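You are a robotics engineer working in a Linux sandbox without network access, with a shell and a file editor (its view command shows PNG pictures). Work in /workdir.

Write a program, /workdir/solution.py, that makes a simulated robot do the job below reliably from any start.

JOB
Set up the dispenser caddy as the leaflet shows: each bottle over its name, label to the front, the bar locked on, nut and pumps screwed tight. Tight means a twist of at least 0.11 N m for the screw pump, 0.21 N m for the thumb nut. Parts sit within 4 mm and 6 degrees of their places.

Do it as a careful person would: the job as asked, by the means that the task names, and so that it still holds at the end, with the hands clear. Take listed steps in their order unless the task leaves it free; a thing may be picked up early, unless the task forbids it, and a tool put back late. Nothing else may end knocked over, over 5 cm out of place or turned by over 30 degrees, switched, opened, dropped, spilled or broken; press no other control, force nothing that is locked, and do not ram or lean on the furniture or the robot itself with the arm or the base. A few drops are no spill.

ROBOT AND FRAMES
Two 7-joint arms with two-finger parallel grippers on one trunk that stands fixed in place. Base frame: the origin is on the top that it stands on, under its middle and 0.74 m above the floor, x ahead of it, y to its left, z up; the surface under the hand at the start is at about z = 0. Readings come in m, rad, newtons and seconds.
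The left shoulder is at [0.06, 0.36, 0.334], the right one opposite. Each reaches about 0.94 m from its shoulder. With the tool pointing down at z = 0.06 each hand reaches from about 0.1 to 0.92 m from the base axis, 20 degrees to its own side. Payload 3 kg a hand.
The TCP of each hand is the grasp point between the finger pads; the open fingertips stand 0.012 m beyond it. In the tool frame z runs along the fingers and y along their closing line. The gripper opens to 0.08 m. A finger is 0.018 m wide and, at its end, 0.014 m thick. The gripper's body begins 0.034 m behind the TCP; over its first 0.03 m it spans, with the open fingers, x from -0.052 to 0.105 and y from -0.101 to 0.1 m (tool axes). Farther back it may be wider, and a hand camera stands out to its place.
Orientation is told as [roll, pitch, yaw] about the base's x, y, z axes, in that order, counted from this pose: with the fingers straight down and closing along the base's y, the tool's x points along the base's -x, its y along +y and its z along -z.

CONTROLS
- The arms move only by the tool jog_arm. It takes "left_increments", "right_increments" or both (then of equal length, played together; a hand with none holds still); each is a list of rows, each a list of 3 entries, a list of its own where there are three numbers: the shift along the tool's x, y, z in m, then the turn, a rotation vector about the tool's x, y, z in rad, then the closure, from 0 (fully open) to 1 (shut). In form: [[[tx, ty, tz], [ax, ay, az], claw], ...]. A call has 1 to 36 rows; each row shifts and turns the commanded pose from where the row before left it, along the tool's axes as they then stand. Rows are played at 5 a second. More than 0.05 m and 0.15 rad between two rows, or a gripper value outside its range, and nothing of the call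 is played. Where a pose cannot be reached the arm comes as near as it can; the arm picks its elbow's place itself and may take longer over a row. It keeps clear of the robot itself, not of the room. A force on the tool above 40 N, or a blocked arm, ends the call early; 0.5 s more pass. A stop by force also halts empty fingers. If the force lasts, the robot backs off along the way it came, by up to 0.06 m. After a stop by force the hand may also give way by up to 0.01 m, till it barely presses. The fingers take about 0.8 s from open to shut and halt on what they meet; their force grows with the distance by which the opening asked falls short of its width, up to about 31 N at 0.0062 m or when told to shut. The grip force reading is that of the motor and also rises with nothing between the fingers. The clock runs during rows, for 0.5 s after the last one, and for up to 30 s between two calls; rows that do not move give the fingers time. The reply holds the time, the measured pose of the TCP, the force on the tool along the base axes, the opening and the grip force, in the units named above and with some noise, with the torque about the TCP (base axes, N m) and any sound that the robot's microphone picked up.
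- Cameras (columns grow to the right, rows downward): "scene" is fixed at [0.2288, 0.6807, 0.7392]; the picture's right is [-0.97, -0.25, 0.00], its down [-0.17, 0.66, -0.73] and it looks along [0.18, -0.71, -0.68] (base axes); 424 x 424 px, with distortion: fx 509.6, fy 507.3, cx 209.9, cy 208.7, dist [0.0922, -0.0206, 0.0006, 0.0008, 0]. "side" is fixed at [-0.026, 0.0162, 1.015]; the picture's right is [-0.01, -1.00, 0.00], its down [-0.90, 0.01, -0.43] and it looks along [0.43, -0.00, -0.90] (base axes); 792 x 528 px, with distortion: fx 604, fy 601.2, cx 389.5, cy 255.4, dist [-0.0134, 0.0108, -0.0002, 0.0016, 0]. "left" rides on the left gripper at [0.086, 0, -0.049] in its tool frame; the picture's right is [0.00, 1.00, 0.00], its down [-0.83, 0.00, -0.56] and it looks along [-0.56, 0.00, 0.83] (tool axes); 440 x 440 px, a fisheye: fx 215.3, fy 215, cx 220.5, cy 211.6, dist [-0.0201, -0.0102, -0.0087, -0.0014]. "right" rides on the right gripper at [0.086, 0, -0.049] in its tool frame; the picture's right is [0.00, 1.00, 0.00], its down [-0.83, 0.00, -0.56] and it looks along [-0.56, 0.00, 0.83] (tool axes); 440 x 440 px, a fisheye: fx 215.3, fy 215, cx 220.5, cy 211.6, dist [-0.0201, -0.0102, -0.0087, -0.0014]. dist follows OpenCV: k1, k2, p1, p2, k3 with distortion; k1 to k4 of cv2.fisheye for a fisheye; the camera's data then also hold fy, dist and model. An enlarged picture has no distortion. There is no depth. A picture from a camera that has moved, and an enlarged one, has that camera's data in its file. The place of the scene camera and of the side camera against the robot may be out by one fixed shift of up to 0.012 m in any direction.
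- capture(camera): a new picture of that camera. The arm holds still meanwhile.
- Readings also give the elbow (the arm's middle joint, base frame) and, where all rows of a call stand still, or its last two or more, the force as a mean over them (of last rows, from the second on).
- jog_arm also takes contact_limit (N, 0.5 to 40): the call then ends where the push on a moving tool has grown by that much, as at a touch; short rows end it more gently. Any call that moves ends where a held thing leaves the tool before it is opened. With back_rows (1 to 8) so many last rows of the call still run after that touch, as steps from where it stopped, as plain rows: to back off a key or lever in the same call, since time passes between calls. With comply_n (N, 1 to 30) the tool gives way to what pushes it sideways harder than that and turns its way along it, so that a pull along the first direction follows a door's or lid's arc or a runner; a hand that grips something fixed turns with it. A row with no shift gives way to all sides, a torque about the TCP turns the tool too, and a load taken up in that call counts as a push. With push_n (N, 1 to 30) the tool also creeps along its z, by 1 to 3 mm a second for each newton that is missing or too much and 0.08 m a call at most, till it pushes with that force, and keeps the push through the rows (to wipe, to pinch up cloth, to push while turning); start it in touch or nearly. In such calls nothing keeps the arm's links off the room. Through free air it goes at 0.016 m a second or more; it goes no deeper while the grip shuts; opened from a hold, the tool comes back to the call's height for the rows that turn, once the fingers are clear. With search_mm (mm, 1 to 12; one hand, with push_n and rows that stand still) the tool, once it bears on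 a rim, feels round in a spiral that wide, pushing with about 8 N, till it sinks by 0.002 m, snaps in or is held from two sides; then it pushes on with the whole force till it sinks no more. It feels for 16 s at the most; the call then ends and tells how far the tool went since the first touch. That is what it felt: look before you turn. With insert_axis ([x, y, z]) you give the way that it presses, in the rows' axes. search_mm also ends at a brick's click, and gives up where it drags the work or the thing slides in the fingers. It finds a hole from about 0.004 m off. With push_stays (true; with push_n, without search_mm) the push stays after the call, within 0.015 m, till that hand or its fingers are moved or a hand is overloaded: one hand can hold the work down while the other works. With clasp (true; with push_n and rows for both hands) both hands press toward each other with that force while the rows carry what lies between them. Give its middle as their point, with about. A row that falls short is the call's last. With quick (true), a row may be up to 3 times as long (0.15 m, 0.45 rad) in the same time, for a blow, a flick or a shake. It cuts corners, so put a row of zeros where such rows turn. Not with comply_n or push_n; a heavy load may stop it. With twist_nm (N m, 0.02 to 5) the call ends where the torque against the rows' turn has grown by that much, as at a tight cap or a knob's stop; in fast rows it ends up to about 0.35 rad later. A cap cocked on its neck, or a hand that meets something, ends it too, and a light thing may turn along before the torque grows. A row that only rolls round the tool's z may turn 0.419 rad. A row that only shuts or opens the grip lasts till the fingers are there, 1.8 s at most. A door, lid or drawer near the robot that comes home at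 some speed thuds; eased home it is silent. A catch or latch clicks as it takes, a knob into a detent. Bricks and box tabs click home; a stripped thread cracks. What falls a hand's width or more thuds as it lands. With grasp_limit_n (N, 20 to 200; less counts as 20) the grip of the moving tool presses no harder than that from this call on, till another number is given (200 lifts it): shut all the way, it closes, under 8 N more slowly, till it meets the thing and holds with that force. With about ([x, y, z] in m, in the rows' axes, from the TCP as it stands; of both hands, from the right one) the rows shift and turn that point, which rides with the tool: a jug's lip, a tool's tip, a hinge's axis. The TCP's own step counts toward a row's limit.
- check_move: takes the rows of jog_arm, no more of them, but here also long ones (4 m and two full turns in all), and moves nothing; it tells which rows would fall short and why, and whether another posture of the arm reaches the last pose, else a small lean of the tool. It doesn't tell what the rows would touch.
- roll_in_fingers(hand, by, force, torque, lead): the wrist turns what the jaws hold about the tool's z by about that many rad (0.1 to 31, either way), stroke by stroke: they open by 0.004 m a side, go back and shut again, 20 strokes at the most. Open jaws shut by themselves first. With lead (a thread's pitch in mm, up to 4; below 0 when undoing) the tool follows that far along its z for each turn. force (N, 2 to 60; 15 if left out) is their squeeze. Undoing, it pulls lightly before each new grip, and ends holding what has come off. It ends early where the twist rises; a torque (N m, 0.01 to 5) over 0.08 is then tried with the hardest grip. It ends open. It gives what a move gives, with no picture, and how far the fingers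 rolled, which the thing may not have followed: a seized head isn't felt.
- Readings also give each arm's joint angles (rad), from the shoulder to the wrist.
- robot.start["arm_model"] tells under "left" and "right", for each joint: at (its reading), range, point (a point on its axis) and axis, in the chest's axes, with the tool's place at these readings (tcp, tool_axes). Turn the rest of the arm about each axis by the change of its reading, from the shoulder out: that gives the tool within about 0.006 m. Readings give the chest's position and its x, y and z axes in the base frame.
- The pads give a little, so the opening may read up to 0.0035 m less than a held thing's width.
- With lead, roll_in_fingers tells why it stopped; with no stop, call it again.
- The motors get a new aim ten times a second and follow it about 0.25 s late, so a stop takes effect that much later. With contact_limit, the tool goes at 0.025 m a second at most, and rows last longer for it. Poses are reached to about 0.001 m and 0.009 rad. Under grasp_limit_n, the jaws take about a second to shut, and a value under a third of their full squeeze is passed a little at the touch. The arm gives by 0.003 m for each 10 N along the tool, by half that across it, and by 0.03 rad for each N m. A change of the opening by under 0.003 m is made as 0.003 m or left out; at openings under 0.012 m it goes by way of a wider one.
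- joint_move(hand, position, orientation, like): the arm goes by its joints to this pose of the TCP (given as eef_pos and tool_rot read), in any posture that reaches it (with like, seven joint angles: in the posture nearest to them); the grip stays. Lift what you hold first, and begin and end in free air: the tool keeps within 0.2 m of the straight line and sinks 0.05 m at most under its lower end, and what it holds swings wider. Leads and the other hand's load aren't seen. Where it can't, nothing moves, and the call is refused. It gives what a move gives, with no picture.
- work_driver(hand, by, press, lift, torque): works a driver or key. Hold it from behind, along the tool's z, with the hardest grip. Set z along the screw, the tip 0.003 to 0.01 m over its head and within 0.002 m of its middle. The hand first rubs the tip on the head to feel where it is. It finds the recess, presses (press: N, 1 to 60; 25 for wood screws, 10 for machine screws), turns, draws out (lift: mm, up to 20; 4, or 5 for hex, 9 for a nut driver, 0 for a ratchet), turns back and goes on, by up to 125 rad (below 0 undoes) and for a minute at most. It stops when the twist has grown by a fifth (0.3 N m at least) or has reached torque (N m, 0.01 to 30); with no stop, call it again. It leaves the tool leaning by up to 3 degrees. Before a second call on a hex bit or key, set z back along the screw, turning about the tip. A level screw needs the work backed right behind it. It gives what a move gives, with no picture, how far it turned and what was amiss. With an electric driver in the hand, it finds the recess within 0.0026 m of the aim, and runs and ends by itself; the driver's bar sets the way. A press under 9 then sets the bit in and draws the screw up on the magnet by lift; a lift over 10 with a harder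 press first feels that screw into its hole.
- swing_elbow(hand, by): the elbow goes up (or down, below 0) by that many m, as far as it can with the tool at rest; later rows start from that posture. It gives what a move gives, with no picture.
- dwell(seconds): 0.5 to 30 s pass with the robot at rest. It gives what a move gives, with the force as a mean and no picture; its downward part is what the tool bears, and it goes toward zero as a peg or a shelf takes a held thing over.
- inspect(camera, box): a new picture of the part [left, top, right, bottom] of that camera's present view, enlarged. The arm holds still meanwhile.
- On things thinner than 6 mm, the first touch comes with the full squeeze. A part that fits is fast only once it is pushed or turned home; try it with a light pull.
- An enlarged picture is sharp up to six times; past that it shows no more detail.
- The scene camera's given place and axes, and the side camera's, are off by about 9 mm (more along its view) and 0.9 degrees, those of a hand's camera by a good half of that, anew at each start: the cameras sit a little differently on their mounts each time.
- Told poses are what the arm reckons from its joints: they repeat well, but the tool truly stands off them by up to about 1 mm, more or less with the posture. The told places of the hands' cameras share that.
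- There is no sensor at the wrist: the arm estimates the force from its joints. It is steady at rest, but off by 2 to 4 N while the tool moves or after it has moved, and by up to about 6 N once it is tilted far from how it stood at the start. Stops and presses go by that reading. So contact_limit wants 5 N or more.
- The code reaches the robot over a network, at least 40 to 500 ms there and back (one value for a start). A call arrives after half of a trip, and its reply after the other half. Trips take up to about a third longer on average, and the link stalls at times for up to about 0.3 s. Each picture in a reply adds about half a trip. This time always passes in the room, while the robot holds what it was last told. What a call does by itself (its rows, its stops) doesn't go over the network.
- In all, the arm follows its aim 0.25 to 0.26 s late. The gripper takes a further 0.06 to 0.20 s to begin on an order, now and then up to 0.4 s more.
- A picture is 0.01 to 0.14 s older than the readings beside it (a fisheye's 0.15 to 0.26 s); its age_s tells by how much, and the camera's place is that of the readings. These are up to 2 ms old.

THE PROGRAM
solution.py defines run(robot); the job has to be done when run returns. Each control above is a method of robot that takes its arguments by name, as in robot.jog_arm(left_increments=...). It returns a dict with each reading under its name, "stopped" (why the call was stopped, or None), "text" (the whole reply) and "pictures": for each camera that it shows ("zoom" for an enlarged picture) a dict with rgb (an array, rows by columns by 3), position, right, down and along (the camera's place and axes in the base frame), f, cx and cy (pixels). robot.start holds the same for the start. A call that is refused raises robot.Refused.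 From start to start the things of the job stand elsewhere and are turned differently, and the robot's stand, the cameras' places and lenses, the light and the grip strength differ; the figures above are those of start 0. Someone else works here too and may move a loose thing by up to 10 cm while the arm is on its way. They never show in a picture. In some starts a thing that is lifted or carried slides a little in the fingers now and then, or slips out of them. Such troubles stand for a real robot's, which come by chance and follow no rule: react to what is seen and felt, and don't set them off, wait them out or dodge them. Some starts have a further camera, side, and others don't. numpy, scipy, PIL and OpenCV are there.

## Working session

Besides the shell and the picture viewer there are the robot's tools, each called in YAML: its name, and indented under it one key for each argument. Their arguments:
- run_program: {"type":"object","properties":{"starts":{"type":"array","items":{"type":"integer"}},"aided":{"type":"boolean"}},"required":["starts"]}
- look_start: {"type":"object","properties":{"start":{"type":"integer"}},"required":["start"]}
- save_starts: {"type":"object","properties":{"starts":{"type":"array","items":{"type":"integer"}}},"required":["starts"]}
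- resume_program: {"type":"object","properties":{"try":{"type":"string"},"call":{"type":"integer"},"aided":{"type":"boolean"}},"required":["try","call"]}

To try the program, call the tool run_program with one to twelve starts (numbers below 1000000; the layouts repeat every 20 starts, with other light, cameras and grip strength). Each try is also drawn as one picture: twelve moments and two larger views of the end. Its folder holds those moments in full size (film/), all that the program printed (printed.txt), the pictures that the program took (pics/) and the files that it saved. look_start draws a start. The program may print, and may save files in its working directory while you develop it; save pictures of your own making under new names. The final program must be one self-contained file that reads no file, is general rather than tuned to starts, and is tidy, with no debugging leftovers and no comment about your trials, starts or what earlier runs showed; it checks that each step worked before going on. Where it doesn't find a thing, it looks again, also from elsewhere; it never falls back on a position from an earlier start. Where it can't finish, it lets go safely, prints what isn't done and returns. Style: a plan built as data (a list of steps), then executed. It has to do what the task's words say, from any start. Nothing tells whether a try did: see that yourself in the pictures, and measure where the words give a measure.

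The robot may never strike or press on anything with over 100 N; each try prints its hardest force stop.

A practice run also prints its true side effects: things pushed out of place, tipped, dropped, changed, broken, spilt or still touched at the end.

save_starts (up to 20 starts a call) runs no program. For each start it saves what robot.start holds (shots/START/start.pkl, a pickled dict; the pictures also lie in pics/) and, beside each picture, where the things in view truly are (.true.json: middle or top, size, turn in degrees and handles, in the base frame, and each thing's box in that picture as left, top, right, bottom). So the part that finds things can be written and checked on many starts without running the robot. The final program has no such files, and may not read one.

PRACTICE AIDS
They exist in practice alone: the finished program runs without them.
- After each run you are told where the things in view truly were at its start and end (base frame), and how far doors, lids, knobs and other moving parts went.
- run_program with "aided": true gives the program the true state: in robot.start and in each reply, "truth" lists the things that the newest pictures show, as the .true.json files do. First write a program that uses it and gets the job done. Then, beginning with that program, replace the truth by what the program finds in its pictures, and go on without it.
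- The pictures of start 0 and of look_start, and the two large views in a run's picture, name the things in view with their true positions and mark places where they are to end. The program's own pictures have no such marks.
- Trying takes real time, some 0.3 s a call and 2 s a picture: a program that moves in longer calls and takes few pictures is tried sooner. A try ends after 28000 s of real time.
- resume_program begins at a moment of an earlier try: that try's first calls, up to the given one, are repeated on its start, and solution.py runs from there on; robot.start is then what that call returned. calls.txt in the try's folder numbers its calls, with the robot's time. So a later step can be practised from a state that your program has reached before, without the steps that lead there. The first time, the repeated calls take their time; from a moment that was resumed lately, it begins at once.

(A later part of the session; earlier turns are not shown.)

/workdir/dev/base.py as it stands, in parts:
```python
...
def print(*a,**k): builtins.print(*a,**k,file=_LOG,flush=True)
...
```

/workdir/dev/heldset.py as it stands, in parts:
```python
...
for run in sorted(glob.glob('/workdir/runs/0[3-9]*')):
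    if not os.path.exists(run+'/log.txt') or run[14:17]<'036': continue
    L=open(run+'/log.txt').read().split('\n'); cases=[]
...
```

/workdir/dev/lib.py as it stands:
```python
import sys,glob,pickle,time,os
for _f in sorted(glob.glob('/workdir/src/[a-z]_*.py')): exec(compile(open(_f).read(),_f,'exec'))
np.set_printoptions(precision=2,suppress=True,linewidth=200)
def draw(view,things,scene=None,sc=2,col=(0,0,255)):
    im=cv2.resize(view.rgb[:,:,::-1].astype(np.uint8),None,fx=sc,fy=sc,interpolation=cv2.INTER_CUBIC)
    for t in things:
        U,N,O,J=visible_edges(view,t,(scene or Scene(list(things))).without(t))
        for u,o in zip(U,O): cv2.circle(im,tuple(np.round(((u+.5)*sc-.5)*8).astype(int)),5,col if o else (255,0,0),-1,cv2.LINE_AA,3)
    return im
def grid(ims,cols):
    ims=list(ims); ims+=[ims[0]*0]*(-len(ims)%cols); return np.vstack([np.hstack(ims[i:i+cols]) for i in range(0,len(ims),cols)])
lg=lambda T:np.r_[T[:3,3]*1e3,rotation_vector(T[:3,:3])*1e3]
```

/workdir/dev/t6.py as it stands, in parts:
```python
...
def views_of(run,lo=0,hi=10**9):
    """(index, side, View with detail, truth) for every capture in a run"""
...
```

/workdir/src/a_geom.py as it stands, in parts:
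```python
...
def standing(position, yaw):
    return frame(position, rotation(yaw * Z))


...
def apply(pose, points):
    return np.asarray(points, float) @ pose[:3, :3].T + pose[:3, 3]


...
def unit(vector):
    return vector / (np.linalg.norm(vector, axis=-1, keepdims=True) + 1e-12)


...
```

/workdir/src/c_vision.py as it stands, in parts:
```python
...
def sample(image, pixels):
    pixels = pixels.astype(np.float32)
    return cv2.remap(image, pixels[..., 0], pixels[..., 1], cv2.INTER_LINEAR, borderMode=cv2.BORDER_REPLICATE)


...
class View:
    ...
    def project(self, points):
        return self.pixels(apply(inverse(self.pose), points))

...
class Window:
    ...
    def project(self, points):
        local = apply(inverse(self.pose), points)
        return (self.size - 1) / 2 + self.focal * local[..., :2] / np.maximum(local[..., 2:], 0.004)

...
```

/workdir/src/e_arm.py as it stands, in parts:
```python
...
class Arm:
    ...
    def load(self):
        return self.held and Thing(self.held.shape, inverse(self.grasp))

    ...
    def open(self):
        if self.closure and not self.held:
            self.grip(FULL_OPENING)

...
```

```bash
cd /workdir && sed -n 1,300p src/g_job.py
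```

```text
# ----------------------------------------------------------------- the job

SURVEY = [('left', 0.42), ('left', 0.13), ('right', -0.38), ('right', -0.12)]
NOOKS = [(0.15, 0.15), (0.15, -0.15), (0.5, -0.4), (0.5, 0.45), (0.15, 0.6), (0.2, -0.52)]
NUDGES = [0 * Z] + [radius * compass(angle + 150 * radius) for radius in (0.0018, 0.0035) for angle in angles(6)]
SLIDES = [(0.001, 0.008, 0.04), (0.003, 0.08, 0.12), (0.007, 0.25, 0.12)]    # shift, pitch and roll in the fingers
ROLLS = np.linspace(-0.3, 0.3, 17)      # how far a pump may roll as the fingers shut
LAGS = np.arange(-0.15, 1.1, 0.15)      # how far a pump may stay behind the fingers that turn it
NUT_TORQUE, NUT_TORQUE_LIMIT = 0.37, 0.6
NUT_TURN, COLLAR_TURN = 37.6, 12.6      # from being set on until they meet their seats


class Job:
    def __init__(self, robot):
        self.rig = Rig(robot)
        self.arms, self.busy = list(self.rig.arms.values()), None
        self.leaflet, self.rest = Item(leaflet_shape(), name='leaflet', twins=[spin(HALF * Z)]), Thing(rest_shape())
        self.caddy = Item(caddy_shape(), name='caddy', twins=[spin(HALF * Z)])
        self.stand = Item(stand_shape(), name='pump stand')
        self.bottles = {name: make_bottle(name, colour) for name, colour in zip(POCKETS, ('brown', 'green', 'white'))}
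        self.bar, self.nut, self.pumps = make_bar(), make_nut(), [make_pump() for _ in POCKETS]
        self.items = [self.leaflet, self.caddy, self.stand, *self.bottles.values(), self.bar, *self.pumps, self.nut]
        self.scene = Scene(robot_body() + self.items + [self.rest])
        for name, x in POCKETS.items():
            self.bottles[name].goals = [Place(frame((x, 0, POCKET_FLOOR)), self.caddy, (0.13, 0.026))]
        self.bar.goals = [Place(frame((BAR_MIDDLE, 0, POST_TOP)), self.caddy, (0.05, 0.032), aside=0.06)]
        self.nut.goals = [Place(standing((POST, 0, NUT_LOOSE), yaw), self.caddy, (0.04, 0.016), 0.0025,
                                thread=NUT_LOOSE - BAR_TOP) for yaw in angles(12)]
        self.necks = {name: Place(standing((x, 0, COLLAR_LOOSE), 0.04), self.caddy, (TUBE + 0.03, 0.018), 0.0025,
                                  thread=COLLAR_LOOSE - COLLAR_TIGHT) for name, x in POCKETS.items()}
        self.holes = [Place(standing((x, 0, STAND_TOP), yaw), self.stand, (TUBE + 0.025, TUBE + 0.008), 0.04)
                      for x in STAND_HOLES for yaw in angles(12)]
        self.fitted = {}    # the parts that are in their places for good, with their poses on the caddy

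    def fit_in(self, part, offset):
        """From now on a part is one with the caddy."""
        self.caddy.shape, self.fitted[part] = self.caddy.shape.joined(part.shape, offset), offset
        for group in (self.items, self.scene.members, self.pumps):
            if part in group:
                group.remove(part)

    # moving about

    def travel(self, arm, goal):
        """Move a hand: directly, or else by way of its parking place."""
        room = Room(self.scene.without(arm.held))
        for stops in ([goal], [PARKING[arm.side], goal]):
            routes = [arm.route(a, b, room, arm.opening, arm.load) for a, b in zip([arm.pose] + stops, stops)]
            if all(routes):
                for route in routes:
                    arm.travel(route)
                return
        raise Trouble(f'there is no clear way for the {arm.side} arm')

    def park(self, arm):
        if separation(arm.pose, PARKING[arm.side])[0] > 0.02:
            self.travel(arm, PARKING[arm.side])

    def use(self, arm):
        """Clear the way for one arm."""
        self.busy = arm
        self.park(arm.other)

    # looking

    def seats(self, item):
        """The poses that a part has in the places made for it, with their play."""
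        if item in self.pumps and self.stand.pose is not None:
            yield [hole.pose for hole in self.holes], RESTING
        if self.caddy.pose is None:
            return
        if item in self.pumps:
            yield [neck.pose @ standing(-0.002 * Z, yaw) for neck in self.necks.values() for yaw in angles(8)], THREADED
        elif item is self.nut:
            yield [self.caddy.pose @ frame((POST, 0, z)) for z in (NUT_LOOSE, BAR_TOP)], THREADED
        elif item.goals:
            yield [item.goals[0].pose], SEATED

    def find(self, item, views, former):
        hints, known = list(self.seats(item)), [] if former is None else [former]
        if known:
            near = [([pose for pose in poses if separation(pose, former)[0] < 0.012], play) for poses, play in hints]
            hints = near + [(known, RESTING)] + hints
        fit = locate(item, hints, views, self.scene.without(item))
        if fit.fair or fit.good:
            item.pose = min((fit.pose @ turn for turn in item.same),
                            key=lambda pose: 9 * tilt_of(pose) + sum(separation(pose, old)[1] for old in known))
            if item is self.bar and abs(item.pose[2, 3] - REST_TOP) < 0.004:
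                self.rest.pose = item.pose @ frame((0.005, 0, -REST_TOP))

    def confirm(self, item, views, slack):
        """Whether views bear out an item's pose, or at least don't speak against it; it follows them beyond a slack."""
        evidence = evidence_on(item, views, self.scene)
        fit = evidence.follow(item.pose, [0.3 * RESTING, RESTING])
        if fit.present and item.drift(fit.pose) > slack:
            item.pose = fit.pose
        return fit.present or fit.area < 0.002 and evidence.rate(item.pose).support > -0.1

    def take_stock(self, views, items, slack, anew=None):
        """Check some items against views, and look anew for those that are not where they were."""
        doubtful = {item: item.pose for item in items
                    if item is anew or item.pose is None or not self.confirm(item, views, slack)}
        for item in doubtful:
            item.pose = None
        for item, former in doubtful.items():
            self.find(item, views, former)

    def overview(self):
        views = []
        for side, y in SURVEY:
            arm = self.rig.arms[side]
            self.use(arm)
            self.travel(arm, frame((0.4, y, 0.36), rotation(0.5 * Y) @ DOWN))
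            arm.open()
            views.append(arm.look())
        return views

    def look_round(self, item, views, arms):
        """A close view of an item from a side that the views so far leave out."""
        points, outward = marks_on(item)
        others, room = self.scene.without(item).things, Room(self.scene)

        @lru_cache(None)
        def sight(eye):
            clear = unhidden(np.array(eye), points, others)
            return clear, clear & (np.sum(unit(eye - points) * outward, 1) > 0.37)

        fresh = ~np.any([sight(tuple(view.eye))[1] for view in views] + [np.zeros(len(points), bool)], 0)
        options = [(cost + arm.strain(pose) + (2 if views else 0.4) * (arm is not self.busy) - 2 * sight(eye)[0].mean()
                    - 8 * (sight(eye)[1] & fresh).mean() + sum(np.linalg.norm(eye - v.eye) < 0.1 for v in views), arm, pose)
                   for cost, eye, pose in viewpoints(item.middle) for arm in arms if not arm.held]
        for cost, arm, pose in sorted(options, key=lambda option: option[0]):
            if cost < np.inf and pose[2, 3] > 0.16 and room.clearance(arm, [pose], FULL_OPENING) > 0.025:
                self.use(arm)
                route = arm.route(arm.pose, pose, room, FULL_OPENING)
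                if route and arm.reaches(pose):
                    arm.travel(route)
                    arm.open()
                    return arm.look(item.corners)
        raise Trouble(f'there is no way to look at the {item.name}')

    def views_of(self, item, count, arms):
        views = []
        for _ in range(count):
            views.append(self.look_round(item, views, arms))
        return views

    def search(self, item):
        """Look for a missing item behind other things and in the corners of the table."""
        hides = [thing.middle for thing in (self.caddy, self.stand) if thing.pose is not None]
        for spot in hides + [np.r_[nook, 0.03] for nook in NOOKS]:
            nook = Item(Shape([box(0.1, 0.1, 0.03)]), frame(spot), 'table')
            self.find(item, self.views_of(nook, 2, self.arms), None)
            if item.pose is not None:
                return
        raise Trouble(f'the {item.name} is nowhere to be seen')

    def examine(self, item):
        """Place an item and its neighbours from close by, and find the label of a bottle."""
        if item.pose is None:
            self.search(item)
        views = []
        for _ in range(6):
            views.append(self.look_round(item, views, self.arms))
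            if len(views) > 1:
                centre = item.middle
                near = [other for other in self.items if other.pose is None
                        or other.shape.distance(apply(inverse(other.pose), [centre])) < 0.1]
                self.take_stock(views, near, 0.001, item)
                if item.pose is None or self.caddy.pose is None:
                    raise Trouble(f'the {item.name} or the caddy is not where it was')
                if np.linalg.norm(item.middle - centre) > 0.025:
                    views = []
                elif item.sides != 4 or read_label(item, views, self.scene.without(item)) or len(views) > 3:
                    return
        raise Trouble(f'the {item.name} cannot be made out')

    def refit(self, item, view, plays, slack=0.0, leeway=0.012):
        """Bring an item's pose up to date with one more view."""
        fit = evidence_on(item, [view], self.scene).follow(item.pose, plays)
        if not fit.present or np.linalg.norm(fit.pose[:3, 3] - item.pose[:3, 3]) > leeway:
            raise Trouble(f'the {item.name} is not where it was')
        if item.drift(fit.pose) > slack:
            item.pose = fit.pose

    def watch(self, part, view):
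        """Bring the caddy and a screw part on it up to date with one more view; returns the part's pose on it."""
        offset = inverse(self.caddy.pose) @ part.pose
        self.refit(self.caddy, view, [0.3 * RESTING, RESTING], leeway=0.04)
        part.pose = self.caddy.pose @ standing(np.r_[part.goals[0].offset[:2, 3], offset[2, 3]], heading(offset[:3, 0]))
        evidence, play = evidence_on(part, [view], self.scene), THREADED * (1, 1, 0.6, 1, 1, 0.4)
        if part in self.pumps:
            lag = max(LAGS, key=lambda lag: evidence.sharpen(part.pose @ spin(lag * Z), play).outline - 0.02 * abs(lag))
            part.pose = part.pose @ spin(lag * Z)
        self.refit(part, view, [play, THREADED * (1.5, 1.5, 1, 1, 1, 0.4)])
        part.pose = part.goals[0].threaded(part.pose)
        return inverse(self.caddy.pose) @ part.pose

    # taking and putting

    def places_for(self, part):
        """A part's goals; then where it can be put down to be gripped afresh: first upright, then lying."""
        yield part.goals
        room = Room(self.scene.without(part))
        spots = [standing(spot, yaw) for spot in free_spots(room) for yaw in angles(8)]
        upright = [Place(spot) for spot in spots]
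        if part in self.pumps:
            upright = [hole for hole in self.holes if self.stand.pose is not None
                       and room.gap(Thing(part.shape, shifted(hole.pose, 0.005 * Z))) > -0.001]
        elif part is self.bar and self.rest.pose is not None:
            upright += [Place(self.rest.pose @ standing(REST_TOP * Z, yaw)) for yaw in angles(2)]
        yield rated_places(part, upright, final_holds(part, self.arms, room, (-1, 0.6)), room)
        rolled = [rest @ spin(roll * Z) for rest in part.rests if rest[2, 2] < 0.5
                  for roll in angles(part.sides if rest[2, 2] > -0.9 else 1)]
        lifts = [-lowest(part.shape, pose) for pose in rolled]
        flat = [Place(spot @ shifted(pose, lift * Z), slack=0.012, aimed=False, cost=400 * lift)
                for pose, lift in zip(rolled, lifts) for spot in spots]
        slanted = [backed(frame(part.spot, rotation(side * Z) @ rotation(lean * Y) @ DOWN), 0.005)
                   for side in angles(part.sides) for lean in angles(4) + TURN / 8]
        onward = [(2.5 if grasp[2, 2] < 0 else 10, arm, grasp) for arm in self.arms for grasp in slanted
                  if grasp[2, 2] > 0 or part in self.pumps or lowest(hand_shape(40), grasp) > 0.002]
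        yield rated_places(part, flat, final_holds(part, self.arms, room, (0.6, 1.1)) + onward, room)

    def plan_pick(self, part, fineness):
        """Arm, grasp, way out and place for moving a part, best to a goal or to where it can go on from; or None."""
        scene, arms = self.scene.without(part), {arm: 0.2 * (arm is not self.busy) for arm in self.arms}
        picks, better, doubtful = Picks(part, scene, arms, fineness), [], []

        def promising():
            for places in self.places_for(part):
                dead_ends = []
                for *plan, place in picks.towards(places):
                    if place in dead_ends:
                        continue
                    if not better or any(Picks(replace(part, pose=place.pose), scene, arms).towards(better)):
                        yield *plan, place
                        continue
                    doubtful.append((*plan, place))
                    dead_ends.append(place)
                    if len(dead_ends) > 7:
                        break
                better.extend(places)
            yield from doubtful

        for arm, grasp, way, place in promising():
            self.use(arm)
            if arm.reaches(part.pose @ grasp, shifted(part.pose @ grasp, way[-1]), place.pose @ grasp):
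                return arm, grasp, way, place
        return None

    def draw_out(self, part):
        """Slide a part that lies where it cannot be taken into the open; the bar not far, as its rest goes along."""
        moved, reach = ([part, self.rest], 0.04) if part is self.bar else ([part], 0.28)
        room = Room(self.scene.without(*moved))
        touches = [(arm.strain(hand) + 20 * np.hypot(*(hand[:3, 3] - part.middle)[:2]) + part.tried(arm, hand), arm, hand)
                   for hand in touches_on(part) for arm in self.arms]
        touches = [(arm, hand) for cost, arm, hand in sorted(touches, key=lambda touch: touch[0])
                   if cost < np.inf and hand_fits(arm, hand, 0, room) > SNUG]
        for shift, (arm, hand) in itertools.product(ways_along(part, self.arms, room, reach)[:8], touches[:30]):
            end = shifted(hand, shift)
            if (room.clearance(arm, between(hand, end, 0.015, 1) + [backed(end)], 0) > SNUG
                    and arm.route(PARKING[arm.side], backed(hand), Room(self.scene), 0)):
                self.use(arm)
                if arm.reaches(hand, end, backed(end)):
                    part.tries.append((arm, hand))
                    arm.grip(0, LIGHTEST)
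                    self.travel(arm, backed(hand))
                    arm.draw(hand, shift)
                    part.pose = shifted(part.pose, shift)
                    return
        raise Trouble(f'there is no way to take the {part.name} and put it down')

    def approach(self, arm, part, grasp):
        """Go to where the hand stands ready to take a part; returns its view from there."""
        arm.grip(part.opening(grasp))
        self.travel(arm, backed(part.pose @ grasp))
        return arm.look(part.corners)

    def take_aim(self, arm, place, anchor_in_view, slack=0.0):
        """See how the held part sits in the fingers and where its place is."""
        part, plays = arm.held, []
        view = arm.look(np.vstack([part.corners, apply(place.pose, part.spot)]))
        for shift, pitch, roll in SLIDES:
            plays.append(freedom((shift, min(shift, 0.0015), shift), (0.007, pitch, 0.007), arm.pose[:3, :3]))
            if part.grip(arm.grasp).round:
                plays[-1][3:, 5] = roll * part.pose[:3, 2]
        self.refit(part, view, plays, slack, 0.04)
        if part in self.pumps and place in part.goals:
            part.pose = swivelled(part, view.detail, self.scene.without(part), ROLLS)
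        arm.grasp = inverse(part.pose) @ arm.pose
        if place.anchor and anchor_in_view:
            self.refit(place.anchor, view, [0.3 * RESTING, RESTING], slack)

    def set_down(self, arm, place):
        """Lower the held part from the entrance of a place until it sits there; returns whether it does."""
        part, room = arm.held, Room(self.scene.without(arm.held))

        def hand(offset):
            return shifted(place.pose, offset) @ arm.grasp
```

```bash
cd /workdir && sed -n 301,600p src/g_job.py
```

```text
        for stage, height in enumerate(place.stops[1:] + place.stops[-1:] if place.aimed else ()):
            self.take_aim(arm, place, stage == 0 or not place.aside)
            if hand_fits(arm, hand(0 * Z), part.opening(arm.grasp), room) < SNUG / 2:
                return False
            level = hand((part.pose[2, 3] - place.pose[2, 3]) * Z)
            arm.go([level, level, hand(height * Z)], SLOW, contact_limit=10)
        for nudge in NUDGES if place.anchor else NUDGES[:1]:
            above = hand(nudge + place.stops[-1] * Z)
            arm.go([above], SLOW)
            arm.trim(above)
            arm.move([hand(nudge - 0.003 * Z)], GENTLE, contact_limit=7)
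            if part.pose[2, 3] < place.pose[2, 3] + place.slack:
                return True
            arm.go([shifted(arm.pose, (above[2, 3] - arm.pose[2, 3]) * Z)], SLOW)
            self.take_aim(arm, place, not place.aside, 0.002)
        return False

    def deliver(self, arm, *planned):
        """Put the held part down as planned, or else into the best kind of place that will have it."""
        part, failed = arm.held, []
        while len(failed) < 3:
            room = Room(self.scene.without(part))
            levels = itertools.chain([planned], self.places_for(part), [places_as_held(part, arm.grasp, room)])
            places = (place for level in levels
                      for place in sorted(level, key=lambda place: arm.strain(place.pose @ arm.grasp) + place.cost)
                      if arm.strain(place.pose @ arm.grasp) < np.inf
                      and all(separation(place.pose, other.pose)[0] > 0.001 for other in failed))
            routes = ((place, way_to_place(arm, part, arm.grasp, arm.pose, place, room)) for place in places)
            place, route = next(((place, route) for place, route in routes
                                 if route and arm.reaches(place.pose @ arm.grasp)), (None, None))
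            if not place:
                break
            arm.travel(route)
            if self.set_down(arm, place):
                return arm.let_go()
            arm.go([shifted(arm.pose, (place.stops[0] + place.pose[2, 3] - part.pose[2, 3]) * Z)], SLOW)
            failed.append(place)
        raise Trouble(f'the {part.name} cannot be put down')

    def bring(self, choose):
        """Move a part until it is seen to sit in one of its goals; returns it."""
        for _ in range(7):
            part = choose()
            self.examine(part)
            if part is not choose():
                continue
            if any(goal.holds(part) for goal in part.goals):
                return part
            plan = self.plan_pick(part, 1) or self.plan_pick(part, 3)
            if not plan:
                self.draw_out(part)
                continue
            arm, grasp, way_out, place = plan
            part.tries.append((arm, part.pose @ grasp))
            self.refit(part, self.approach(arm, part, grasp), [0.3 * RESTING, RESTING])
            arm.take(part, grasp)
            arm.go([shifted(arm.pose, offset) for offset in way_out], SLOW, contact_limit=14)
            part.goals[0].turned = 0.0
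            self.deliver(arm, place)
        raise Trouble(f'the {part.name} does not stay in its place')

    # screwing

    def plan_stroke(self, part, sides, angle):
        """Arm, grasp and sweep for turning a screw part in by up to an angle, from one of some sides with costs."""
        room = Room(self.scene.without(part))
        part.pose = part.goals[0].threaded(part.pose)
        for sweep in (angle, 0.7 * angle, 0.4 * angle):
            options = []
            for arm, (side, cost) in itertools.product(self.arms, sides.items()):
                grasp = frame(part.spot, rotation(side * Z) @ DOWN)
                poses = [part.pose @ grasp @ spin(share * sweep * Z) for share in np.linspace(0, 1, 12)]
                options.append((cost + max(map(arm.strain, poses)) + 0.5 * (arm is not self.busy), arm, grasp, poses))
            for cost, arm, grasp, poses in sorted(options, key=lambda option: option[0]):
                if cost < np.inf and room.clearance(arm, poses, part.opening(grasp)) > SNUG:
                    self.use(arm)
                    route = arm.route(arm.pose, backed(poses[0]), Room(self.scene), part.opening(grasp))
                    if route and arm.reaches(poses[0], poses[-1]):
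                        return arm, grasp, sweep
        raise Trouble(f'there is no room to turn the {part.name}')

    def stroke(self, part, sides, angle, pitch, force, pace, **limits):
        """Turn a screw part in by up to an angle; returns whether a torque limit was met, and its pose on the caddy."""
        arm, grasp, sweep = self.plan_stroke(part, sides, angle)
        self.watch(part, self.approach(arm, part, grasp))
        arm.take(part, grasp, force)
        goal, start = part.goals[0], arm.pose
        goal.turned += sweep
        stopped = arm.turn(sweep, pitch, pace, **limits)
        goal.turned += separation(start, arm.pose)[1] - sweep
        arm.let_go()
        if stopped and 'torque' not in stopped:
            raise Trouble(f'the arm was stopped at the {part.name}: {stopped}')
        return bool(stopped), self.watch(part, arm.look(part.corners))

    def pump_for(self, name):
        """The pump on a bottle, or else the handiest of those that are on none."""
        def order(pump):
            if pump.pose is None:
                return 1, 9
            on = [other for other, neck in self.necks.items() if separation(neck.pose, pump.pose)[0] < 0.015]
            if on:
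                return 0 if name in on else 2, 0
            return 1, round(tilt_of(pump.pose)) + 0.01 * self.pumps.index(pump)
        pump = min(self.pumps, key=order)
        pump.goals = [self.necks[name]]
        return pump

    # the steps

    def get_bearings(self):
        for arm in self.arms:
            arm.camera.error = frame()
            arm.go([shifted(arm.pose, max(0.43 - arm.pose[2, 3], 0) * Z)])
        for item in self.items:
            item.pose = None
        views = self.overview()
        self.scene.find_sides(views)
        self.take_stock(views, [self.leaflet, self.caddy, self.stand, *self.bottles.values()], 0)
        if self.caddy.pose is None or self.leaflet.pose is None:
            raise Trouble('the caddy or the leaflet is not in sight')
        self.scene.back = max(thing.corners[:, 0].max() for thing in (self.caddy, self.leaflet))
        for arm in self.arms[::-1]:
            close = self.views_of(self.caddy, 5, [arm])
            if calibrate(arm.camera, self.caddy, close, Scene(robot_body() + [self.leaflet])) > 0.002:
                raise Trouble(f'the views of the {arm.side} camera do not agree')
        self.scene.find_sides(views)
        self.take_stock(views, [item for item in self.items if item is not self.caddy], 0)

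    def seat(self, part):
        self.fit_in(self.bring(lambda: part), part.goals[0].offset)

    def seat_bottle(self, name):
        self.seat(self.bottles[name])

    def seat_bar(self):
        self.seat(self.bar)

    def screw_nut(self):
        """Run the nut down in long strokes; once it has resisted short, slow ones twice in a row, give it a last twist."""
        nut, sides, resisted = self.bring(lambda: self.nut), dict.fromkeys(angles(12), 0), 0
        for _ in range(32):
            ahead, before = NUT_TURN - nut.goals[0].turned, self.caddy.pose
            if ahead > 0.3 and not resisted:
                met, offset = self.stroke(nut, sides, min(ahead, HALF), NUT_PITCH, LIGHTEST, EASY, twist_nm=NUT_TORQUE)
            else:
                angle = np.clip(-ahead, 0.35, 0.7)
                met, offset = self.stroke(nut, sides, angle, NUT_PITCH, HARDEST, GENTLE, twist_nm=NUT_TORQUE)
            resisted = resisted + 1 if met or separation(before, self.caddy.pose)[1] > 0.1 else 0
            if resisted > 1 and offset[2, 3] < BAR_TOP + 0.0025:
                self.stroke(nut, sides, 0.45, NUT_PITCH, HARDEST, EASY, twist_nm=NUT_TORQUE_LIMIT)
                return self.fit_in(nut, frame((POST, 0, BAR_TOP)))
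            if resisted > 3:
                break
        raise Trouble('the nut does not come tight on the bar')

    def screw_pump(self, name):
        """Turn a pump in, stroke by stroke, until it is down and stays behind in light fingers."""
        pump, neck, lags = self.bring(lambda: self.pump_for(name)), self.necks[name], 0
        yaw = heading((inverse(self.caddy.pose) @ pump.pose)[:3, 0])
        if not neck.turned:
            neck.first_yaw = yaw
        neck.turned -= wrap(neck.turned + yaw - neck.first_yaw)
        for _ in range(14):
            angle = 0.6 if lags else np.clip(COLLAR_TURN + 0.5 - neck.turned, 0.6, HALF)
            offset = self.stroke(pump, {-QUARTER: 0, QUARTER: 0.4}, angle, COLLAR_PITCH, LIGHTEST, STEADY)[1]
            lag = wrap(neck.turned + heading(offset[:3, 0]) - neck.first_yaw)
            neck.turned, lags = neck.turned - lag, lags + 1 if lag > 0.25 else 0
            if lags + (neck.turned > COLLAR_TURN - 0.3) > 1 and offset[2, 3] < COLLAR_TIGHT + 0.0025:
                return self.fit_in(pump, standing((POCKETS[name], 0, COLLAR_TIGHT), heading(offset[:3, 0])))
        raise Trouble(f'the pump of the {name} does not come tight')

    def check_all(self):
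        """See that every part still sits in its place, and take the hands away."""
        views = self.views_of(self.caddy, 2, self.arms)
        self.take_stock(views, [self.caddy], 0)
        if self.caddy.pose is None:
            raise Trouble('the caddy is not where it was')
        for part, offset in self.fitted.items():
            part.pose = self.caddy.pose @ offset
        apart = replace(self.scene, members=[*self.scene.without(self.caddy).members, *self.fitted,
                                             Thing(caddy_shape(), self.caddy.pose)])
        for part in self.fitted:
            if evidence_on(part, views, apart).rate(part.pose).match < 0.5:
                raise Trouble(f'the {part.name} is not seen in its place')
        for arm in self.arms:
            self.park(arm)

    # after trouble

    def stand_back(self):
        """Take the hands out of what they were doing; they keep a loose part."""
        self.rig.call('dwell', seconds=1)
        for arm in self.arms:
            part = arm.held
            if part and not any(goal.holds(part) for goal in part.goals):
                arm.move([shifted(arm.pose, max(0.15 - lowest(part.shape, part.pose), 0) * Z)], SLOW, contact_limit=14)
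            elif not part and arm.closure == 1 and arm.opening > 0.003:
                arm.abandon()
            elif arm.pose[2, 3] < 0.16:
                arm.let_go()

    def recover(self):
        """See where everything is now, and put down what is held."""
        self.stand_back()
        self.pumps = self.pumps[1:] + self.pumps[:1]
        self.take_stock(self.overview(), [item for item in self.items if all(item is not arm.held for arm in self.arms)], 0.004)
        if self.caddy.pose is None:
            self.search(self.caddy)
        self.empty_hands()

    def empty_hands(self):
        for arm in self.arms:
            if arm.held:
                self.use(arm)
                self.deliver(arm)

    def leave(self):
        """End with empty hands that are clear of everything."""
        for action in (self.stand_back, self.empty_hands, *[arm.abandon for arm in self.arms if arm.held],
                       *[partial(self.park, arm) for arm in self.arms]):
            try:
                action()
            except Exception as trouble:
                print('trouble:', trouble)


@dataclass
class Step:
    """What to do, and for which bottles; among these the order is free."""
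    task: str
    action: object
    names: tuple = ((),)


EACH_BOTTLE = [(name,) for name in POCKETS]
PLAN = [
    Step('find the things on the table', Job.get_bearings),
    Step('stand the {} over its name, label to the front', Job.seat_bottle, EACH_BOTTLE),
    Step('lay the bar over the necks and the stud', Job.seat_bar),
    Step('screw the nut tight', Job.screw_nut),
    Step('screw a pump tight on the {}', Job.screw_pump, EACH_BOTTLE),
    Step('check the finished caddy', Job.check_all),
]
ATTEMPTS = 5


def carry_out(job, step):
    """Do a step, with fresh attempts after trouble; returns the tasks that are left undone."""
    waiting, troubled = list(step.names), False
    for _ in range(ATTEMPTS + 2 * len(waiting)):
        try:
            if troubled and step is not PLAN[0]:
                job.recover()
            step.action(job, *waiting[0])
            print('done:', step.task.format(*waiting.pop(0)))
            troubled = False
        except Exception as trouble:
            print('trouble:', trouble)
            waiting, troubled = waiting[1:] + waiting[:1], True
        if not waiting:
            break
    return [step.task.format(*names) for names in waiting]


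def run(robot):
    job, undone = Job(robot), []
    for step in PLAN:
        undone += [step.task.format(*names) for names in step.names] if undone else carry_out(job, step)
    job.leave()
    for task in undone:
        print('NOT DONE:', task)
```

```bash
cd /workdir && ls shots/0 shots/0/pics | head -40; python3 - <<'E'
import json,glob
d=json.load(open(sorted(glob.glob('/workdir/shots/0/pics/*side*.true.json'))[0]))
print(json.dumps(d)[:2500])
E
ls runs | tail -30; cat dev/harness.py | head -120
```

```text
shots/0:
pics
start.pkl

shots/0/pics:
000_left.json
000_left.png
000_left.true.json
000_right.json
000_right.png
000_right.true.json
000_scene.json
000_scene.png
000_scene.true.json
000_side.json
000_side.png
000_side.true.json
{"time_s": 0.0, "things": [{"name": "dispenser caddy", "centre": [0.432, 0.071, 0.059], "size": [0.26, 0.068, 0.118], "yaw": -83.0, "tilt": 0, "foot_top_z": [0.0, 0.118], "box": [282, 237, 430, 301]}, {"name": "shampoo bottle", "centre": [0.422, 0.335, 0.056], "size": [0.046, 0.046, 0.112], "yaw": 16.0, "tilt": 0, "foot_top_z": [0.0, 0.112], "box": [182, 245, 225, 295]}, {"name": "conditioner bottle", "centre": [0.237, 0.285, 0.056], "size": [0.046, 0.046, 0.112], "yaw": -98.0, "tilt": 0, "foot_top_z": [0.0, 0.112], "box": [196, 351, 243, 396]}, {"name": "body wash bottle", "centre": [0.419, 0.258, 0.056], "size": [0.046, 0.046, 0.112], "yaw": -114.0, "tilt": 0, "foot_top_z": [0.0, 0.112], "box": [224, 246, 269, 297]}, {"name": "locking bar", "centre": [0.302, 0.086, 0.015], "size": [0.246, 0.038, 0.006], "yaw": -88.0, "tilt": 0, "foot_top_z": [0.012, 0.018], "box": [273, 327, 418, 355]}, {"name": "screw pump", "centre": [0.405, -0.15, 0.021], "size": [0.03, 0.048, 0.119], "yaw": 19.0, "tilt": 90, "foot_top_z": [-0.002, 0.045], "box":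 [450, 269, 514, 298]}, {"name": "screw pump", "centre": [0.428, -0.246, 0.076], "size": [0.03, 0.048, 0.119], "yaw": -84.0, "tilt": 0, "foot_top_z": [0.016, 0.135], "box": [529, 234, 551, 270]}, {"name": "screw pump", "centre": [0.457, -0.35, 0.011], "size": [0.03, 0.048, 0.119], "yaw": 69.0, "tilt": 90, "foot_top_z": [-0.012, 0.035], "box": [582, 232, 603, 289]}, {"name": "thumb nut", "centre": [0.253, -0.116, 0.011], "size": [0.03, 0.03, 0.021], "yaw": -94.0, "tilt": 0, "foot_top_z": [0.0, 0.021], "box": [456, 359, 474, 379]}, {"name": "leaflet", "centre": [0.617, 0.033, 0.133], "size": [0.42, 0.193, 0.265], "yaw": -91.0, "tilt": 0, "foot_top_z": [0.0, 0.265], "box": [252, 71, 507, 233]}, {"name": "pump stand", "centre": [0.437, -0.245, 0.047], "size": [0.19, 0.09, 0.094], "yaw": -84.0, "tilt": 0, "foot_top_z": [0.0, 0.094], "box": [473, 233, 598, 300]}, {"name": "bar rest", "centre": [0.303, 0.081, 0.006], "size": [0.149, 0.052, 0.012], "yaw": -88.0, "tilt": 0, "foot_top_z": [0.0, 0.012], "box": [306, 325, 393, 360]}]}
031_start8
032_start4
033_start4
034_start14
035_start10
036_start20
036_start25
036_start26
036_start31
036_start32
036_start34
036_start35
036_start36
037_start25
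038_start25
039_start25
040_start25
041_start25
042_start25
043_start25
044_start22
044_start23
044_start29
044_start40
044_start45
044_start46
044_start54
044_start55
045_start40
046_start46
"""dev only: wraps the program's namespace with logging; also replays logs offline"""
import pickle,time,os,sys,traceback,builtins,numpy as np,cv2
np.set_printoptions(precision=2,suppress=True,linewidth=220)
TN={'caddy':'dispenser caddy','bar':'locking bar','nut':'thumb nut','pump':'screw pump'}
def pack(r):
    r=dict(r); r['pictures']={k:dict(p,rgb=cv2.imencode('.png',np.asarray(p['rgb']))[1]) for k,p in (r.get('pictures') or {}).items()}; return r
def unpack(r):
    r=dict(r); r['pictures']={k:dict(p,rgb=cv2.imdecode(p['rgb'],1)) for k,p in r['pictures'].items()}; return r
def records(path):
    with open(path,'rb') as f:
        while True:
            try: yield pickle.load(f)
            except (EOFError,pickle.UnpicklingError): return
class Stop(BaseException): pass
class Proxy:
    def __init__(s,robot,out,save=True):
        s.r=robot; s.Refused=robot.Refused; s.n=0; s.out=out; s.truth={}; s.t=0
        s.f=open('calls.pkl','wb') if save else None
        s.start=s.note('start',{},robot.start)
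    def note(s,name,k,r):
        if s.f: pickle.dump((name,k,pack(r)),s.f); s.f.flush()
        if r.get('truth') and r.get('pictures'):
            for n in {t['name'] for t in r['truth']}:
                new=[t for t in r['truth'] if t['name']==n]
                s.truth[n]=new+([t for t in s.truth.get(n,[]) if all(np.linalg.norm(np.subtract(t['centre'],u['centre']))>.02 for u in new)][:3-len(new)] if n=='screw pump' else [])
        s.t=r.get('t',s.t)
        return {k:v for k,v in r.items() if k!='truth'}
    def __getattr__(s,name):
        def f(**k):
            s.n+=1
            try: r=getattr(s.r,name)(**k)
            except s.Refused as e:
                s.out('REFUSED',name,e)
                if s.f: pickle.dump((name,k,dict(refused=str(e),pictures={})),s.f)
                raise
            if isinstance(s.r,Replay): s.n=s.r.i
            ex=[x for x in r['text'].split('\n') if x.strip() and not x.startswith(('left_','right_','chest','t:','head pan','truth')) and 'joints allow' not in x and 'every row' not in x and not x.startswith('hardest press') and 'another posture' not in x]
            if ex and name not in('capture','inspect'):
                h=k.get('hand') or ('left' if 'left_increments' in k else 'right')
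                s.out('   >',name,h[0],r.get(h+'_eef_pos'),r.get(h+'_contact_force'),' | '.join(ex).replace("the force on the tool changed by as much as was asked; the commanded pose now lies on the row's line, as far along as the tool got",'CONTACT')[:230])
            return s.note(name,k,r)
        return f
class Replay:
    class Refused(Exception): pass
    def __init__(s,path,stop=10**9):
        s.R=list(records(path)); s.i=0; s.start=unpack(s.R[0][2]); s.stop=stop
    def __getattr__(s,name):
        def f(**k):
            while name!='check_move' and s.i+1<len(s.R) and s.R[s.i+1][0]=='check_move': s.i+=1
            if s.i+1>=min(len(s.R),s.stop+1): raise Stop('end of log')
            if s.R[s.i+1][0]!=name:
                if name=='check_move': return dict(text='every row is in reach')
                raise Stop(f'diverged at {s.i+1}: {name} vs {s.R[s.i+1][0]}')
            s.i+=1; r=s.R[s.i][2]
            if 'refused' in r: raise s.Refused(r['refused'])
            return unpack(r)
        return f
def instrument(g,robot,save=True,logfile='log.txt'):
    F=open(logfile,'w') if logfile else sys.stdout; t0=time.time(); P=None
    def out(*a): builtins.print(f'[{P.n if P else 0:4d} {P.t if P else 0:5.0f} {time.time()-t0:4.0f}]',*a,file=F,flush=True)
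    P=Proxy(robot,out,save); g['P']=P; g['out']=out
    def pr(*a):
        out('##',*a)
        if isinstance(a[-1],Exception) and not isinstance(a[-1],g['Trouble']): out('BUG',traceback.format_exc())
        if save and not str(a[0]).startswith('done'): builtins.print(P.n,*a)
    g['print']=pr
    def err(item,pose=None):
        pose=item.pose if pose is None else pose
        if pose is None: return 'None'
        m=g['apply'](pose,(item.shape.low+item.shape.high)/2); T=P.truth.get(TN.get(item.name,item.name)); tilt=np.degrees(g['tilt_of'](pose)); yaw=np.degrees(g['heading'](pose[:3,0]))
        s=f'{(pose[:3,3]*1e3).round(1)} y{yaw:.0f} t{tilt:.1f}'
        if T:
            t=min(T,key=lambda t:np.linalg.norm(t['centre']-m)); s+=f' err{((m-t["centre"])*1e3).round(1)} dy{(yaw-t["yaw"]+180)%360-180:.0f} T{t["tilt"]}'
        return s
    g['err']=err; last={}
    def wrap(owner,name,after=None,before=None):
        fn=owner[name] if isinstance(owner,dict) else getattr(owner,name)
        def w(*a,**k):
            if before: before(*a,**k)
            r=fn(*a,**k)
            if after: after(r,*a,**k)
            return r
        if isinstance(owner,dict): owner[name]=w
        else: setattr(owner,name,w)
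    g['hook']=wrap; J=g['Job']; fs=lambda f:f's{f.support:.1f} m{f.match:.2f} o{f.outline:.2f}'
    wrap(J,'__init__',lambda r,j,*a:g.update(JOB=j))
    E=g['Evidence']; wrap(E,'follow',lambda r,*a:last.update(fit=r))
    wrap(g,'locate',lambda r,item,gs,views,sc:out(f' locate {item.name} v{len(views)}',fs(r),f'sc{r.score*1e4:.0f}',err(item,r.pose) if r.pose is not None else None))
    wrap(J,'confirm',lambda r,j,item,*a:(not r or not last['fit'].present) and out(' confirm',item.name,r,fs(last['fit']),err(item)))
    fn=J.refit
    def refit(j,item,*a,**k):
        p0=item.pose
        try: fn(j,item,*a,**k)
        finally: f=last['fit']; st=g['step_between'](p0,f.pose,p0[:3,3]); out(' refit',item.name,fs(f),'d',(st[:3]*1e3).round(1),np.degrees(st[3:]).round(1),err(item,f.pose))
    J.refit=refit
    wrap(g,'calibrate',lambda r,m,item,*a:out('calibrate',round(r*1e3,2),(m.error[:3,3]*1e3).round(1),(g['rotation_vector'](m.error[:3,:3])*1e3).round(1),err(item)))
    pat=[]
    wrap(g,'lettering',lambda r,*a:pat.append(None if r is None else round(float(r)*1e3,1)))
    wrap(g,'read_label',lambda r,b,*a:(out(' label',r,pat,err(b)),pat.clear()))
    def gr(grasp): return f'spot{(grasp[:3,3]*1e3).round(1)} z{grasp[:3,2].round(2)} x{grasp[:3,0].round(2)}'
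    wrap(J,'plan_pick',lambda r,j,part,*a:out('NO PICK',part.name) if not r else out('PICK',part.name,r[0].side,gr(r[1]),'out',(r[2][-1]*1e3).round()))
    wrap(g['Arm'],'draw',lambda r,arm,hand,sh:out('DRAW',arm.side,hand[:3,3].round(3),hand[:3,2].round(2),(sh*1e3).round()))
    wrap(J,'set_down',lambda r,j,arm,pl:out('SET',arm.held.name,r,'z',round((arm.held.pose[2,3]-pl.pose[2,3])*1e3,1),'on',pl.anchor.name if pl.anchor else ('table',pl.pose[:3,3].round(2),pl.pose[2,2].round(1))))
    wrap(J,'plan_stroke',lambda r,j,part,*a:out('TURN',part.name,r[0].side,round(r[2],2),round(float(part.goals[0].turned),2)))
    def snap(r,j,*a):
        if save: pickle.dump(dict(poses=[i.pose for i in j.all],rest=j.rest.pose,fitted=[(j.all.index(p),o) for p,o in j.fitted.items()],threads=[(p.turned,p.first_yaw) for p in [j.nut.goals[0],*j.necks.values()]],cams=[(a.camera.error,a.camera.table) for a in j.arms],table=(j.scene.left,j.scene.right,j.scene.back)),open(f'state_{P.n}.pkl','wb'))
    wrap(J,'__init__',lambda r,j,*a:setattr(j,'all',list(j.items)))
    wrap(J,'examine',snap); wrap(J,'fit_in',snap); wrap(J,'get_bearings',snap)
    wrap(g['Scene'],'find_sides',lambda r,s,*a:out('table',round(s.left,3),round(s.right,3),round(s.back,3)))
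    return P
def restore(g,S):
    J=g['Job']; init=J.__init__
    def new(j,robot):
        init(j,robot); j.rest.pose=S['rest']; [(setattr(p,'turned',t[0]),setattr(p,'first_yaw',t[1])) for p,t in zip([j.nut.goals[0],*j.necks.values()],S['threads'] if isinstance(S.get('threads'),list) else [])]; j.scene.left,j.scene.right,j.scene.back=S['table']
        for i,p in zip(j.all,S['poses']): i.pose=p
        for a,(e,t) in zip(j.arms,S['cams']): a.camera.error,a.camera.table=e,t
        for i,o in S['fitted']: j.fit_in(j.all[i],o)
        P=g['PLAN']; P[0].action=lambda j:os.path.exists('/workdir/dev/extra.py') and exec(open('/workdir/dev/extra.py').read(),dict(g,j=j)); names=list(g['POCKETS'])
        P[1].names=[(n,) for n in names if j.bottles[n] not in j.fitted]; P[2].names=[()]*(j.bar not in j.fitted); P[3].names=[()]*(j.nut not in j.fitted)
        P[4].names=[(n,) for n in names if not any(p.name=='pump' and abs(o[0,3]-g['POCKETS'][n])<.01 for p,o in j.fitted.items())]
```

```bash
cd /workdir && ls runs | awk -F_start '{print $2%20, $0}' | sort -n | awk '{a[$1]=a[$1]" "$2} END{for(k in a) print k, a[k]}' | sort -n | cut -c1-220; ls runs/044_start22 | head -5; ls runs/044_start22/pics | head -8; du -sh runs; df -h /workdir | tail -1
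```

```text
0  002_start0 006_start0 030_start0 031_start0 036_start20 044_start40 045_start40
1  030_start1
2  006_start2 020_start2 028_start2 044_start22
3  027_start3 028_start3 044_start23
4  004_start4 008_start4 026_start4 030_start4 031_start4 032_start4 033_start4
5  027_start5 036_start25 037_start25 038_start25 039_start25 040_start25 041_start25 042_start25 043_start25 044_start45
6  036_start26 044_start46 046_start46
7  008_start7 026_start7 030_start7
8  008_start8 031_start8
9  003_start9 027_start9 028_start9 044_start29
10  008_start10 026_start10 028_start10 029_start10 035_start10
11  036_start31
12  036_start32
13  023_start13 024_start13 025_start13 027_start13 028_start13
14  005_start14 006_start14 009_start14 010_start14 011_start14 012_start14 013_start14 014_start14 015_start14 016_start14 017_start14 018_start14 019_start14 021_start14 022_start14 031_start14 034_start14 036_start34 
15  008_start15 036_start35 044_start55
16  008_start16 036_start36
17  008_start17 026_start17 030_start17 031_start17
18  027_start18 028_start18
19  008_start19 030_start19 031_start19
calls.pkl
calls.txt
film
film.png
log.txt
000_left.json
000_left.png
000_right.json
000_right.png
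000_scene.json
000_scene.png
000_side.json
000_side.png
5.6G	runs
/dev/vda        252G  7.2G   75G   9% /
```

```bash
cd /workdir && cat dev/t20.py; cat dev/t6.py | head -40
```

```text
"""take_aim on held.pkl; -p tags draws prior and fit"""
import sys; sys.path.insert(0,'/workdir/dev')
import bench,t6
from bench import *
if os.environ.get('PRE'): exec(os.environ['PRE'],vars(t6)); globals().update({k:v for k,v in vars(t6).items() if not k.startswith('__')})
class Rb: start=pickle.load(open('/workdir/shots/0/start.pkl','rb'))
def case(c):
    j=Job(Rb); A=list(j.items); S=c['S']; j.rest.pose=S['rest']; j.scene.left,j.scene.right,j.scene.back=S['table']
    for i,p in zip(A,S['poses']): i.pose=p
    for i,o in S['fitted']: j.fit_in(A[i],o)
    for a,(e,t) in zip(j.arms,S['cams']): a.camera.error,a.camera.table=e,t
    arm=j.rig.arms[c['side']]; j.rig.readings.update({k:v for k,v in c['read'].items() if k!='truth'}); j.rig.readings.update({c['side']+'_eef_pos':c['hand'][:3,3],c['side']+'_tool_rot':Rotation.from_matrix(c['hand'][:3,:3]@DOWN).as_euler('xyz'),c['side']+'_gripper_width':c['opening']})
    un=lambda p:dict(p,rgb=cv2.imdecode(p['rgb'],1)); v=View(un(c['pic'][0]),arm.camera,[hand_at(c['hand'],c['opening'])]); v.detail=View(un(c['pic'][1]),arm.camera,v.screens)
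    part=A[c['idx']]; part.pose=c['hand']@inverse(c['grasp']); arm.held,arm.grasp=part,c['grasp']; arm.look=lambda *a:v
    return j,arm,part,v
if __name__=='__main__':
  ims=[]
  for c in pickle.load(open('/workdir/dev/held.pkl','rb')):
    if sys.argv[1:] and not any(t in c['tag'] for t in sys.argv[1:]): continue
    j,arm,part,v=case(c); p0=part.pose; H=c['hand'][:3,:3]
    def e(p):
        pts=apply(p,part.shape.corners); m=apply(p,(part.shape.low+part.shape.high)/2)
        return f"t{np.degrees(tilt_of(p)):4.1f} e{((m-c['T']['centre'])*1e3).round(1)}"
    j.take_aim(arm,j.holes[0],False); st=step_between(p0,part.pose,c['hand'][:3,3])
    print(c['tag'].ljust(17),c['grasp'][2,0].round(2),'T',c['T']['tilt'],'prior',e(p0),'fit',e(part.pose),'step',(st[:3]@H*1e3).round(1),np.degrees(st[3:]@H).round(1),'tip',((apply(part.pose,-TUBE*Z)-apply(p0,-TUBE*Z))*1e3).round(1),flush=True)
    for p in (p0,part.pose):
        im=draw(v.detail,[Thing(part.shape,p)],sc=1); px=v.detail.project(part.corners); lo,hi=np.maximum(px.min(0)-40,0).astype(int),(px.max(0)+40).astype(int); im=im[lo[1]:hi[1],lo[0]:hi[0]]
        s=600/im.shape[0]; im=cv2.resize(im,None,fx=s,fy=s)[:600,:300]; ims.append(np.pad(im,((0,600-im.shape[0]),(0,300-im.shape[1]),(0,0))))
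  if sys.argv[1:]: cv2.imwrite('v/a.png',grid(ims,min(len(ims),4)))
import sys; sys.path.insert(0,'/workdir/dev')
exec(open('/workdir/dev/lib.py').read())
import harness
def views_of(run,lo=0,hi=10**9):
    """(index, side, View with detail, truth) for every capture in a run"""
    R=list(harness.records(run+'/calls.pkl')); M={'left':Camera(),'right':Camera()}
    class Rb: start=R[0][2]
    rig=Rig(Rb); out=[]
    for i,(n,k,r) in enumerate(R):
        if 'refused' in r: continue
        rig.readings.update(r)
        if not lo<=i<=hi: continue
        if n=='capture':
            v=View(harness.unpack(r)['pictures'][k['camera']],M[k['camera']],[t for a in rig.arms.values() for t in a.body()])
            v.i,v.side,v.truth,v.hand,v.opening=i,k['camera'],r.get('truth'),rig.arms[k['camera']].pose,rig.arms[k['camera']].opening; out.append(v)
        if n=='inspect' and out: out[-1].detail=View(harness.unpack(r)['pictures']['zoom'],out[-1].camera,out[-1].screens)
    return out,M
if __name__=='__main__':
    V,M=views_of('runs/024_start13',26,218)
    V=[v for v in V if v.detail]
    print([(v.i,v.side[0]) for v in V])
    M['right'].error=frame(np.array([.3,-.5,6.6])*1e-3,rotation(np.array([3.3,5.3,4.7])*1e-3))
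    M['left'].error=frame(np.array([3.7,-.2,-4])*1e-3,rotation(np.array([11.3,9.5,.3])*1e-3))
    c=Item(caddy_shape(),standing((.3997,.004,0),np.radians(-119.7))); ims=[]
    for v in V[:4]+V[8:12]:
        f=settle(c.shape,c.pose,[v],Scene(robot_body()),freedom(.003,.02))
        print(v.i,v.side,v.detail.size,f.support,f.outline,step_between(c.pose,f.pose,c.middle)*1e3)
        ims.append(cv2.resize(draw(v.detail,[Thing(c.shape,f.pose)],sc=1),(480,480),interpolation=cv2.INTER_AREA))
    cv2.imwrite('v/a.png',grid(ims,4))
```

```bash
cd /workdir && cat dev/lib.py | head -30; cat > dev/names.py <<'E'
"""front and top of the caddy, rectified, for one run of each layout"""
import sys; sys.path.insert(0,'/workdir/dev')
from t6 import *
import glob
runs={}
for r in sorted(glob.glob('/workdir/runs/0[234]*_start*')):
    if os.path.exists(r+'/calls.pkl') and os.path.exists(r+'/log.txt') and 'calibrate' in open(r+'/log.txt').read(): runs[int(r.split('start')[1])%20]=r
ims=[]
for k in sorted(runs):
    V,M=views_of(runs[k],0,160); best=None
    for v in V:
        T=[t for t in (v.truth or []) if t['name']=='dispenser caddy']
        if not T or not v.detail: continue
        p=standing(np.r_[T[0]['centre'][:2],0],np.radians(T[0]['yaw']))
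        s=(-p[:3,1])@unit(v.eye-p[:3,3])
        if best is None or s>best[0]: best=s,v,p
    s,v,p=best
    g=np.stack(np.meshgrid(np.arange(-.14,.14,.0005),-.034,np.arange(.05,-.015,-.0005),indexing='xy'),-1)[0].transpose(1,0,2)
    im=sample(v.detail.rgb,v.detail.project(apply(p,g))).clip(0,255).astype(np.uint8).copy()
    cv2.putText(im,f'{k} {s:.1f}',(2,14),0,.5,(255,0,0),1); ims.append(im[...,::-1])
print(sorted(runs))
while len(ims)%3: ims.append(ims[0]*0)
cv2.imwrite('v/names.png',np.vstack([np.hstack(ims[i:i+3]) for i in range(0,len(ims),3)]))
E
cd dev && OMP_NUM_THREADS=1 python3 names.py; ls v/names.png ../v/names.png
```

```text
import sys,glob,pickle,time,os
for _f in sorted(glob.glob('/workdir/src/[a-z]_*.py')): exec(compile(open(_f).read(),_f,'exec'))
np.set_printoptions(precision=2,suppress=True,linewidth=200)
def draw(view,things,scene=None,sc=2,col=(0,0,255)):
    im=cv2.resize(view.rgb[:,:,::-1].astype(np.uint8),None,fx=sc,fy=sc,interpolation=cv2.INTER_CUBIC)
    for t in things:
        U,N,O,J=visible_edges(view,t,(scene or Scene(list(things))).without(t))
        for u,o in zip(U,O): cv2.circle(im,tuple(np.round(((u+.5)*sc-.5)*8).astype(int)),5,col if o else (255,0,0),-1,cv2.LINE_AA,3)
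    return im
def grid(ims,cols):
    ims=list(ims); ims+=[ims[0]*0]*(-len(ims)%cols); return np.vstack([np.hstack(ims[i:i+cols]) for i in range(0,len(ims),cols)])
lg=lambda T:np.r_[T[:3,3]*1e3,rotation_vector(T[:3,:3])*1e3]
[0, 1, 2, 3, 4, 5, 6, 7, 8, 9, 10, 11, 12, 13, 14, 15, 16, 17, 18, 19]
v/names.pngls: cannot access '../v/names.png': No such file or directory
```

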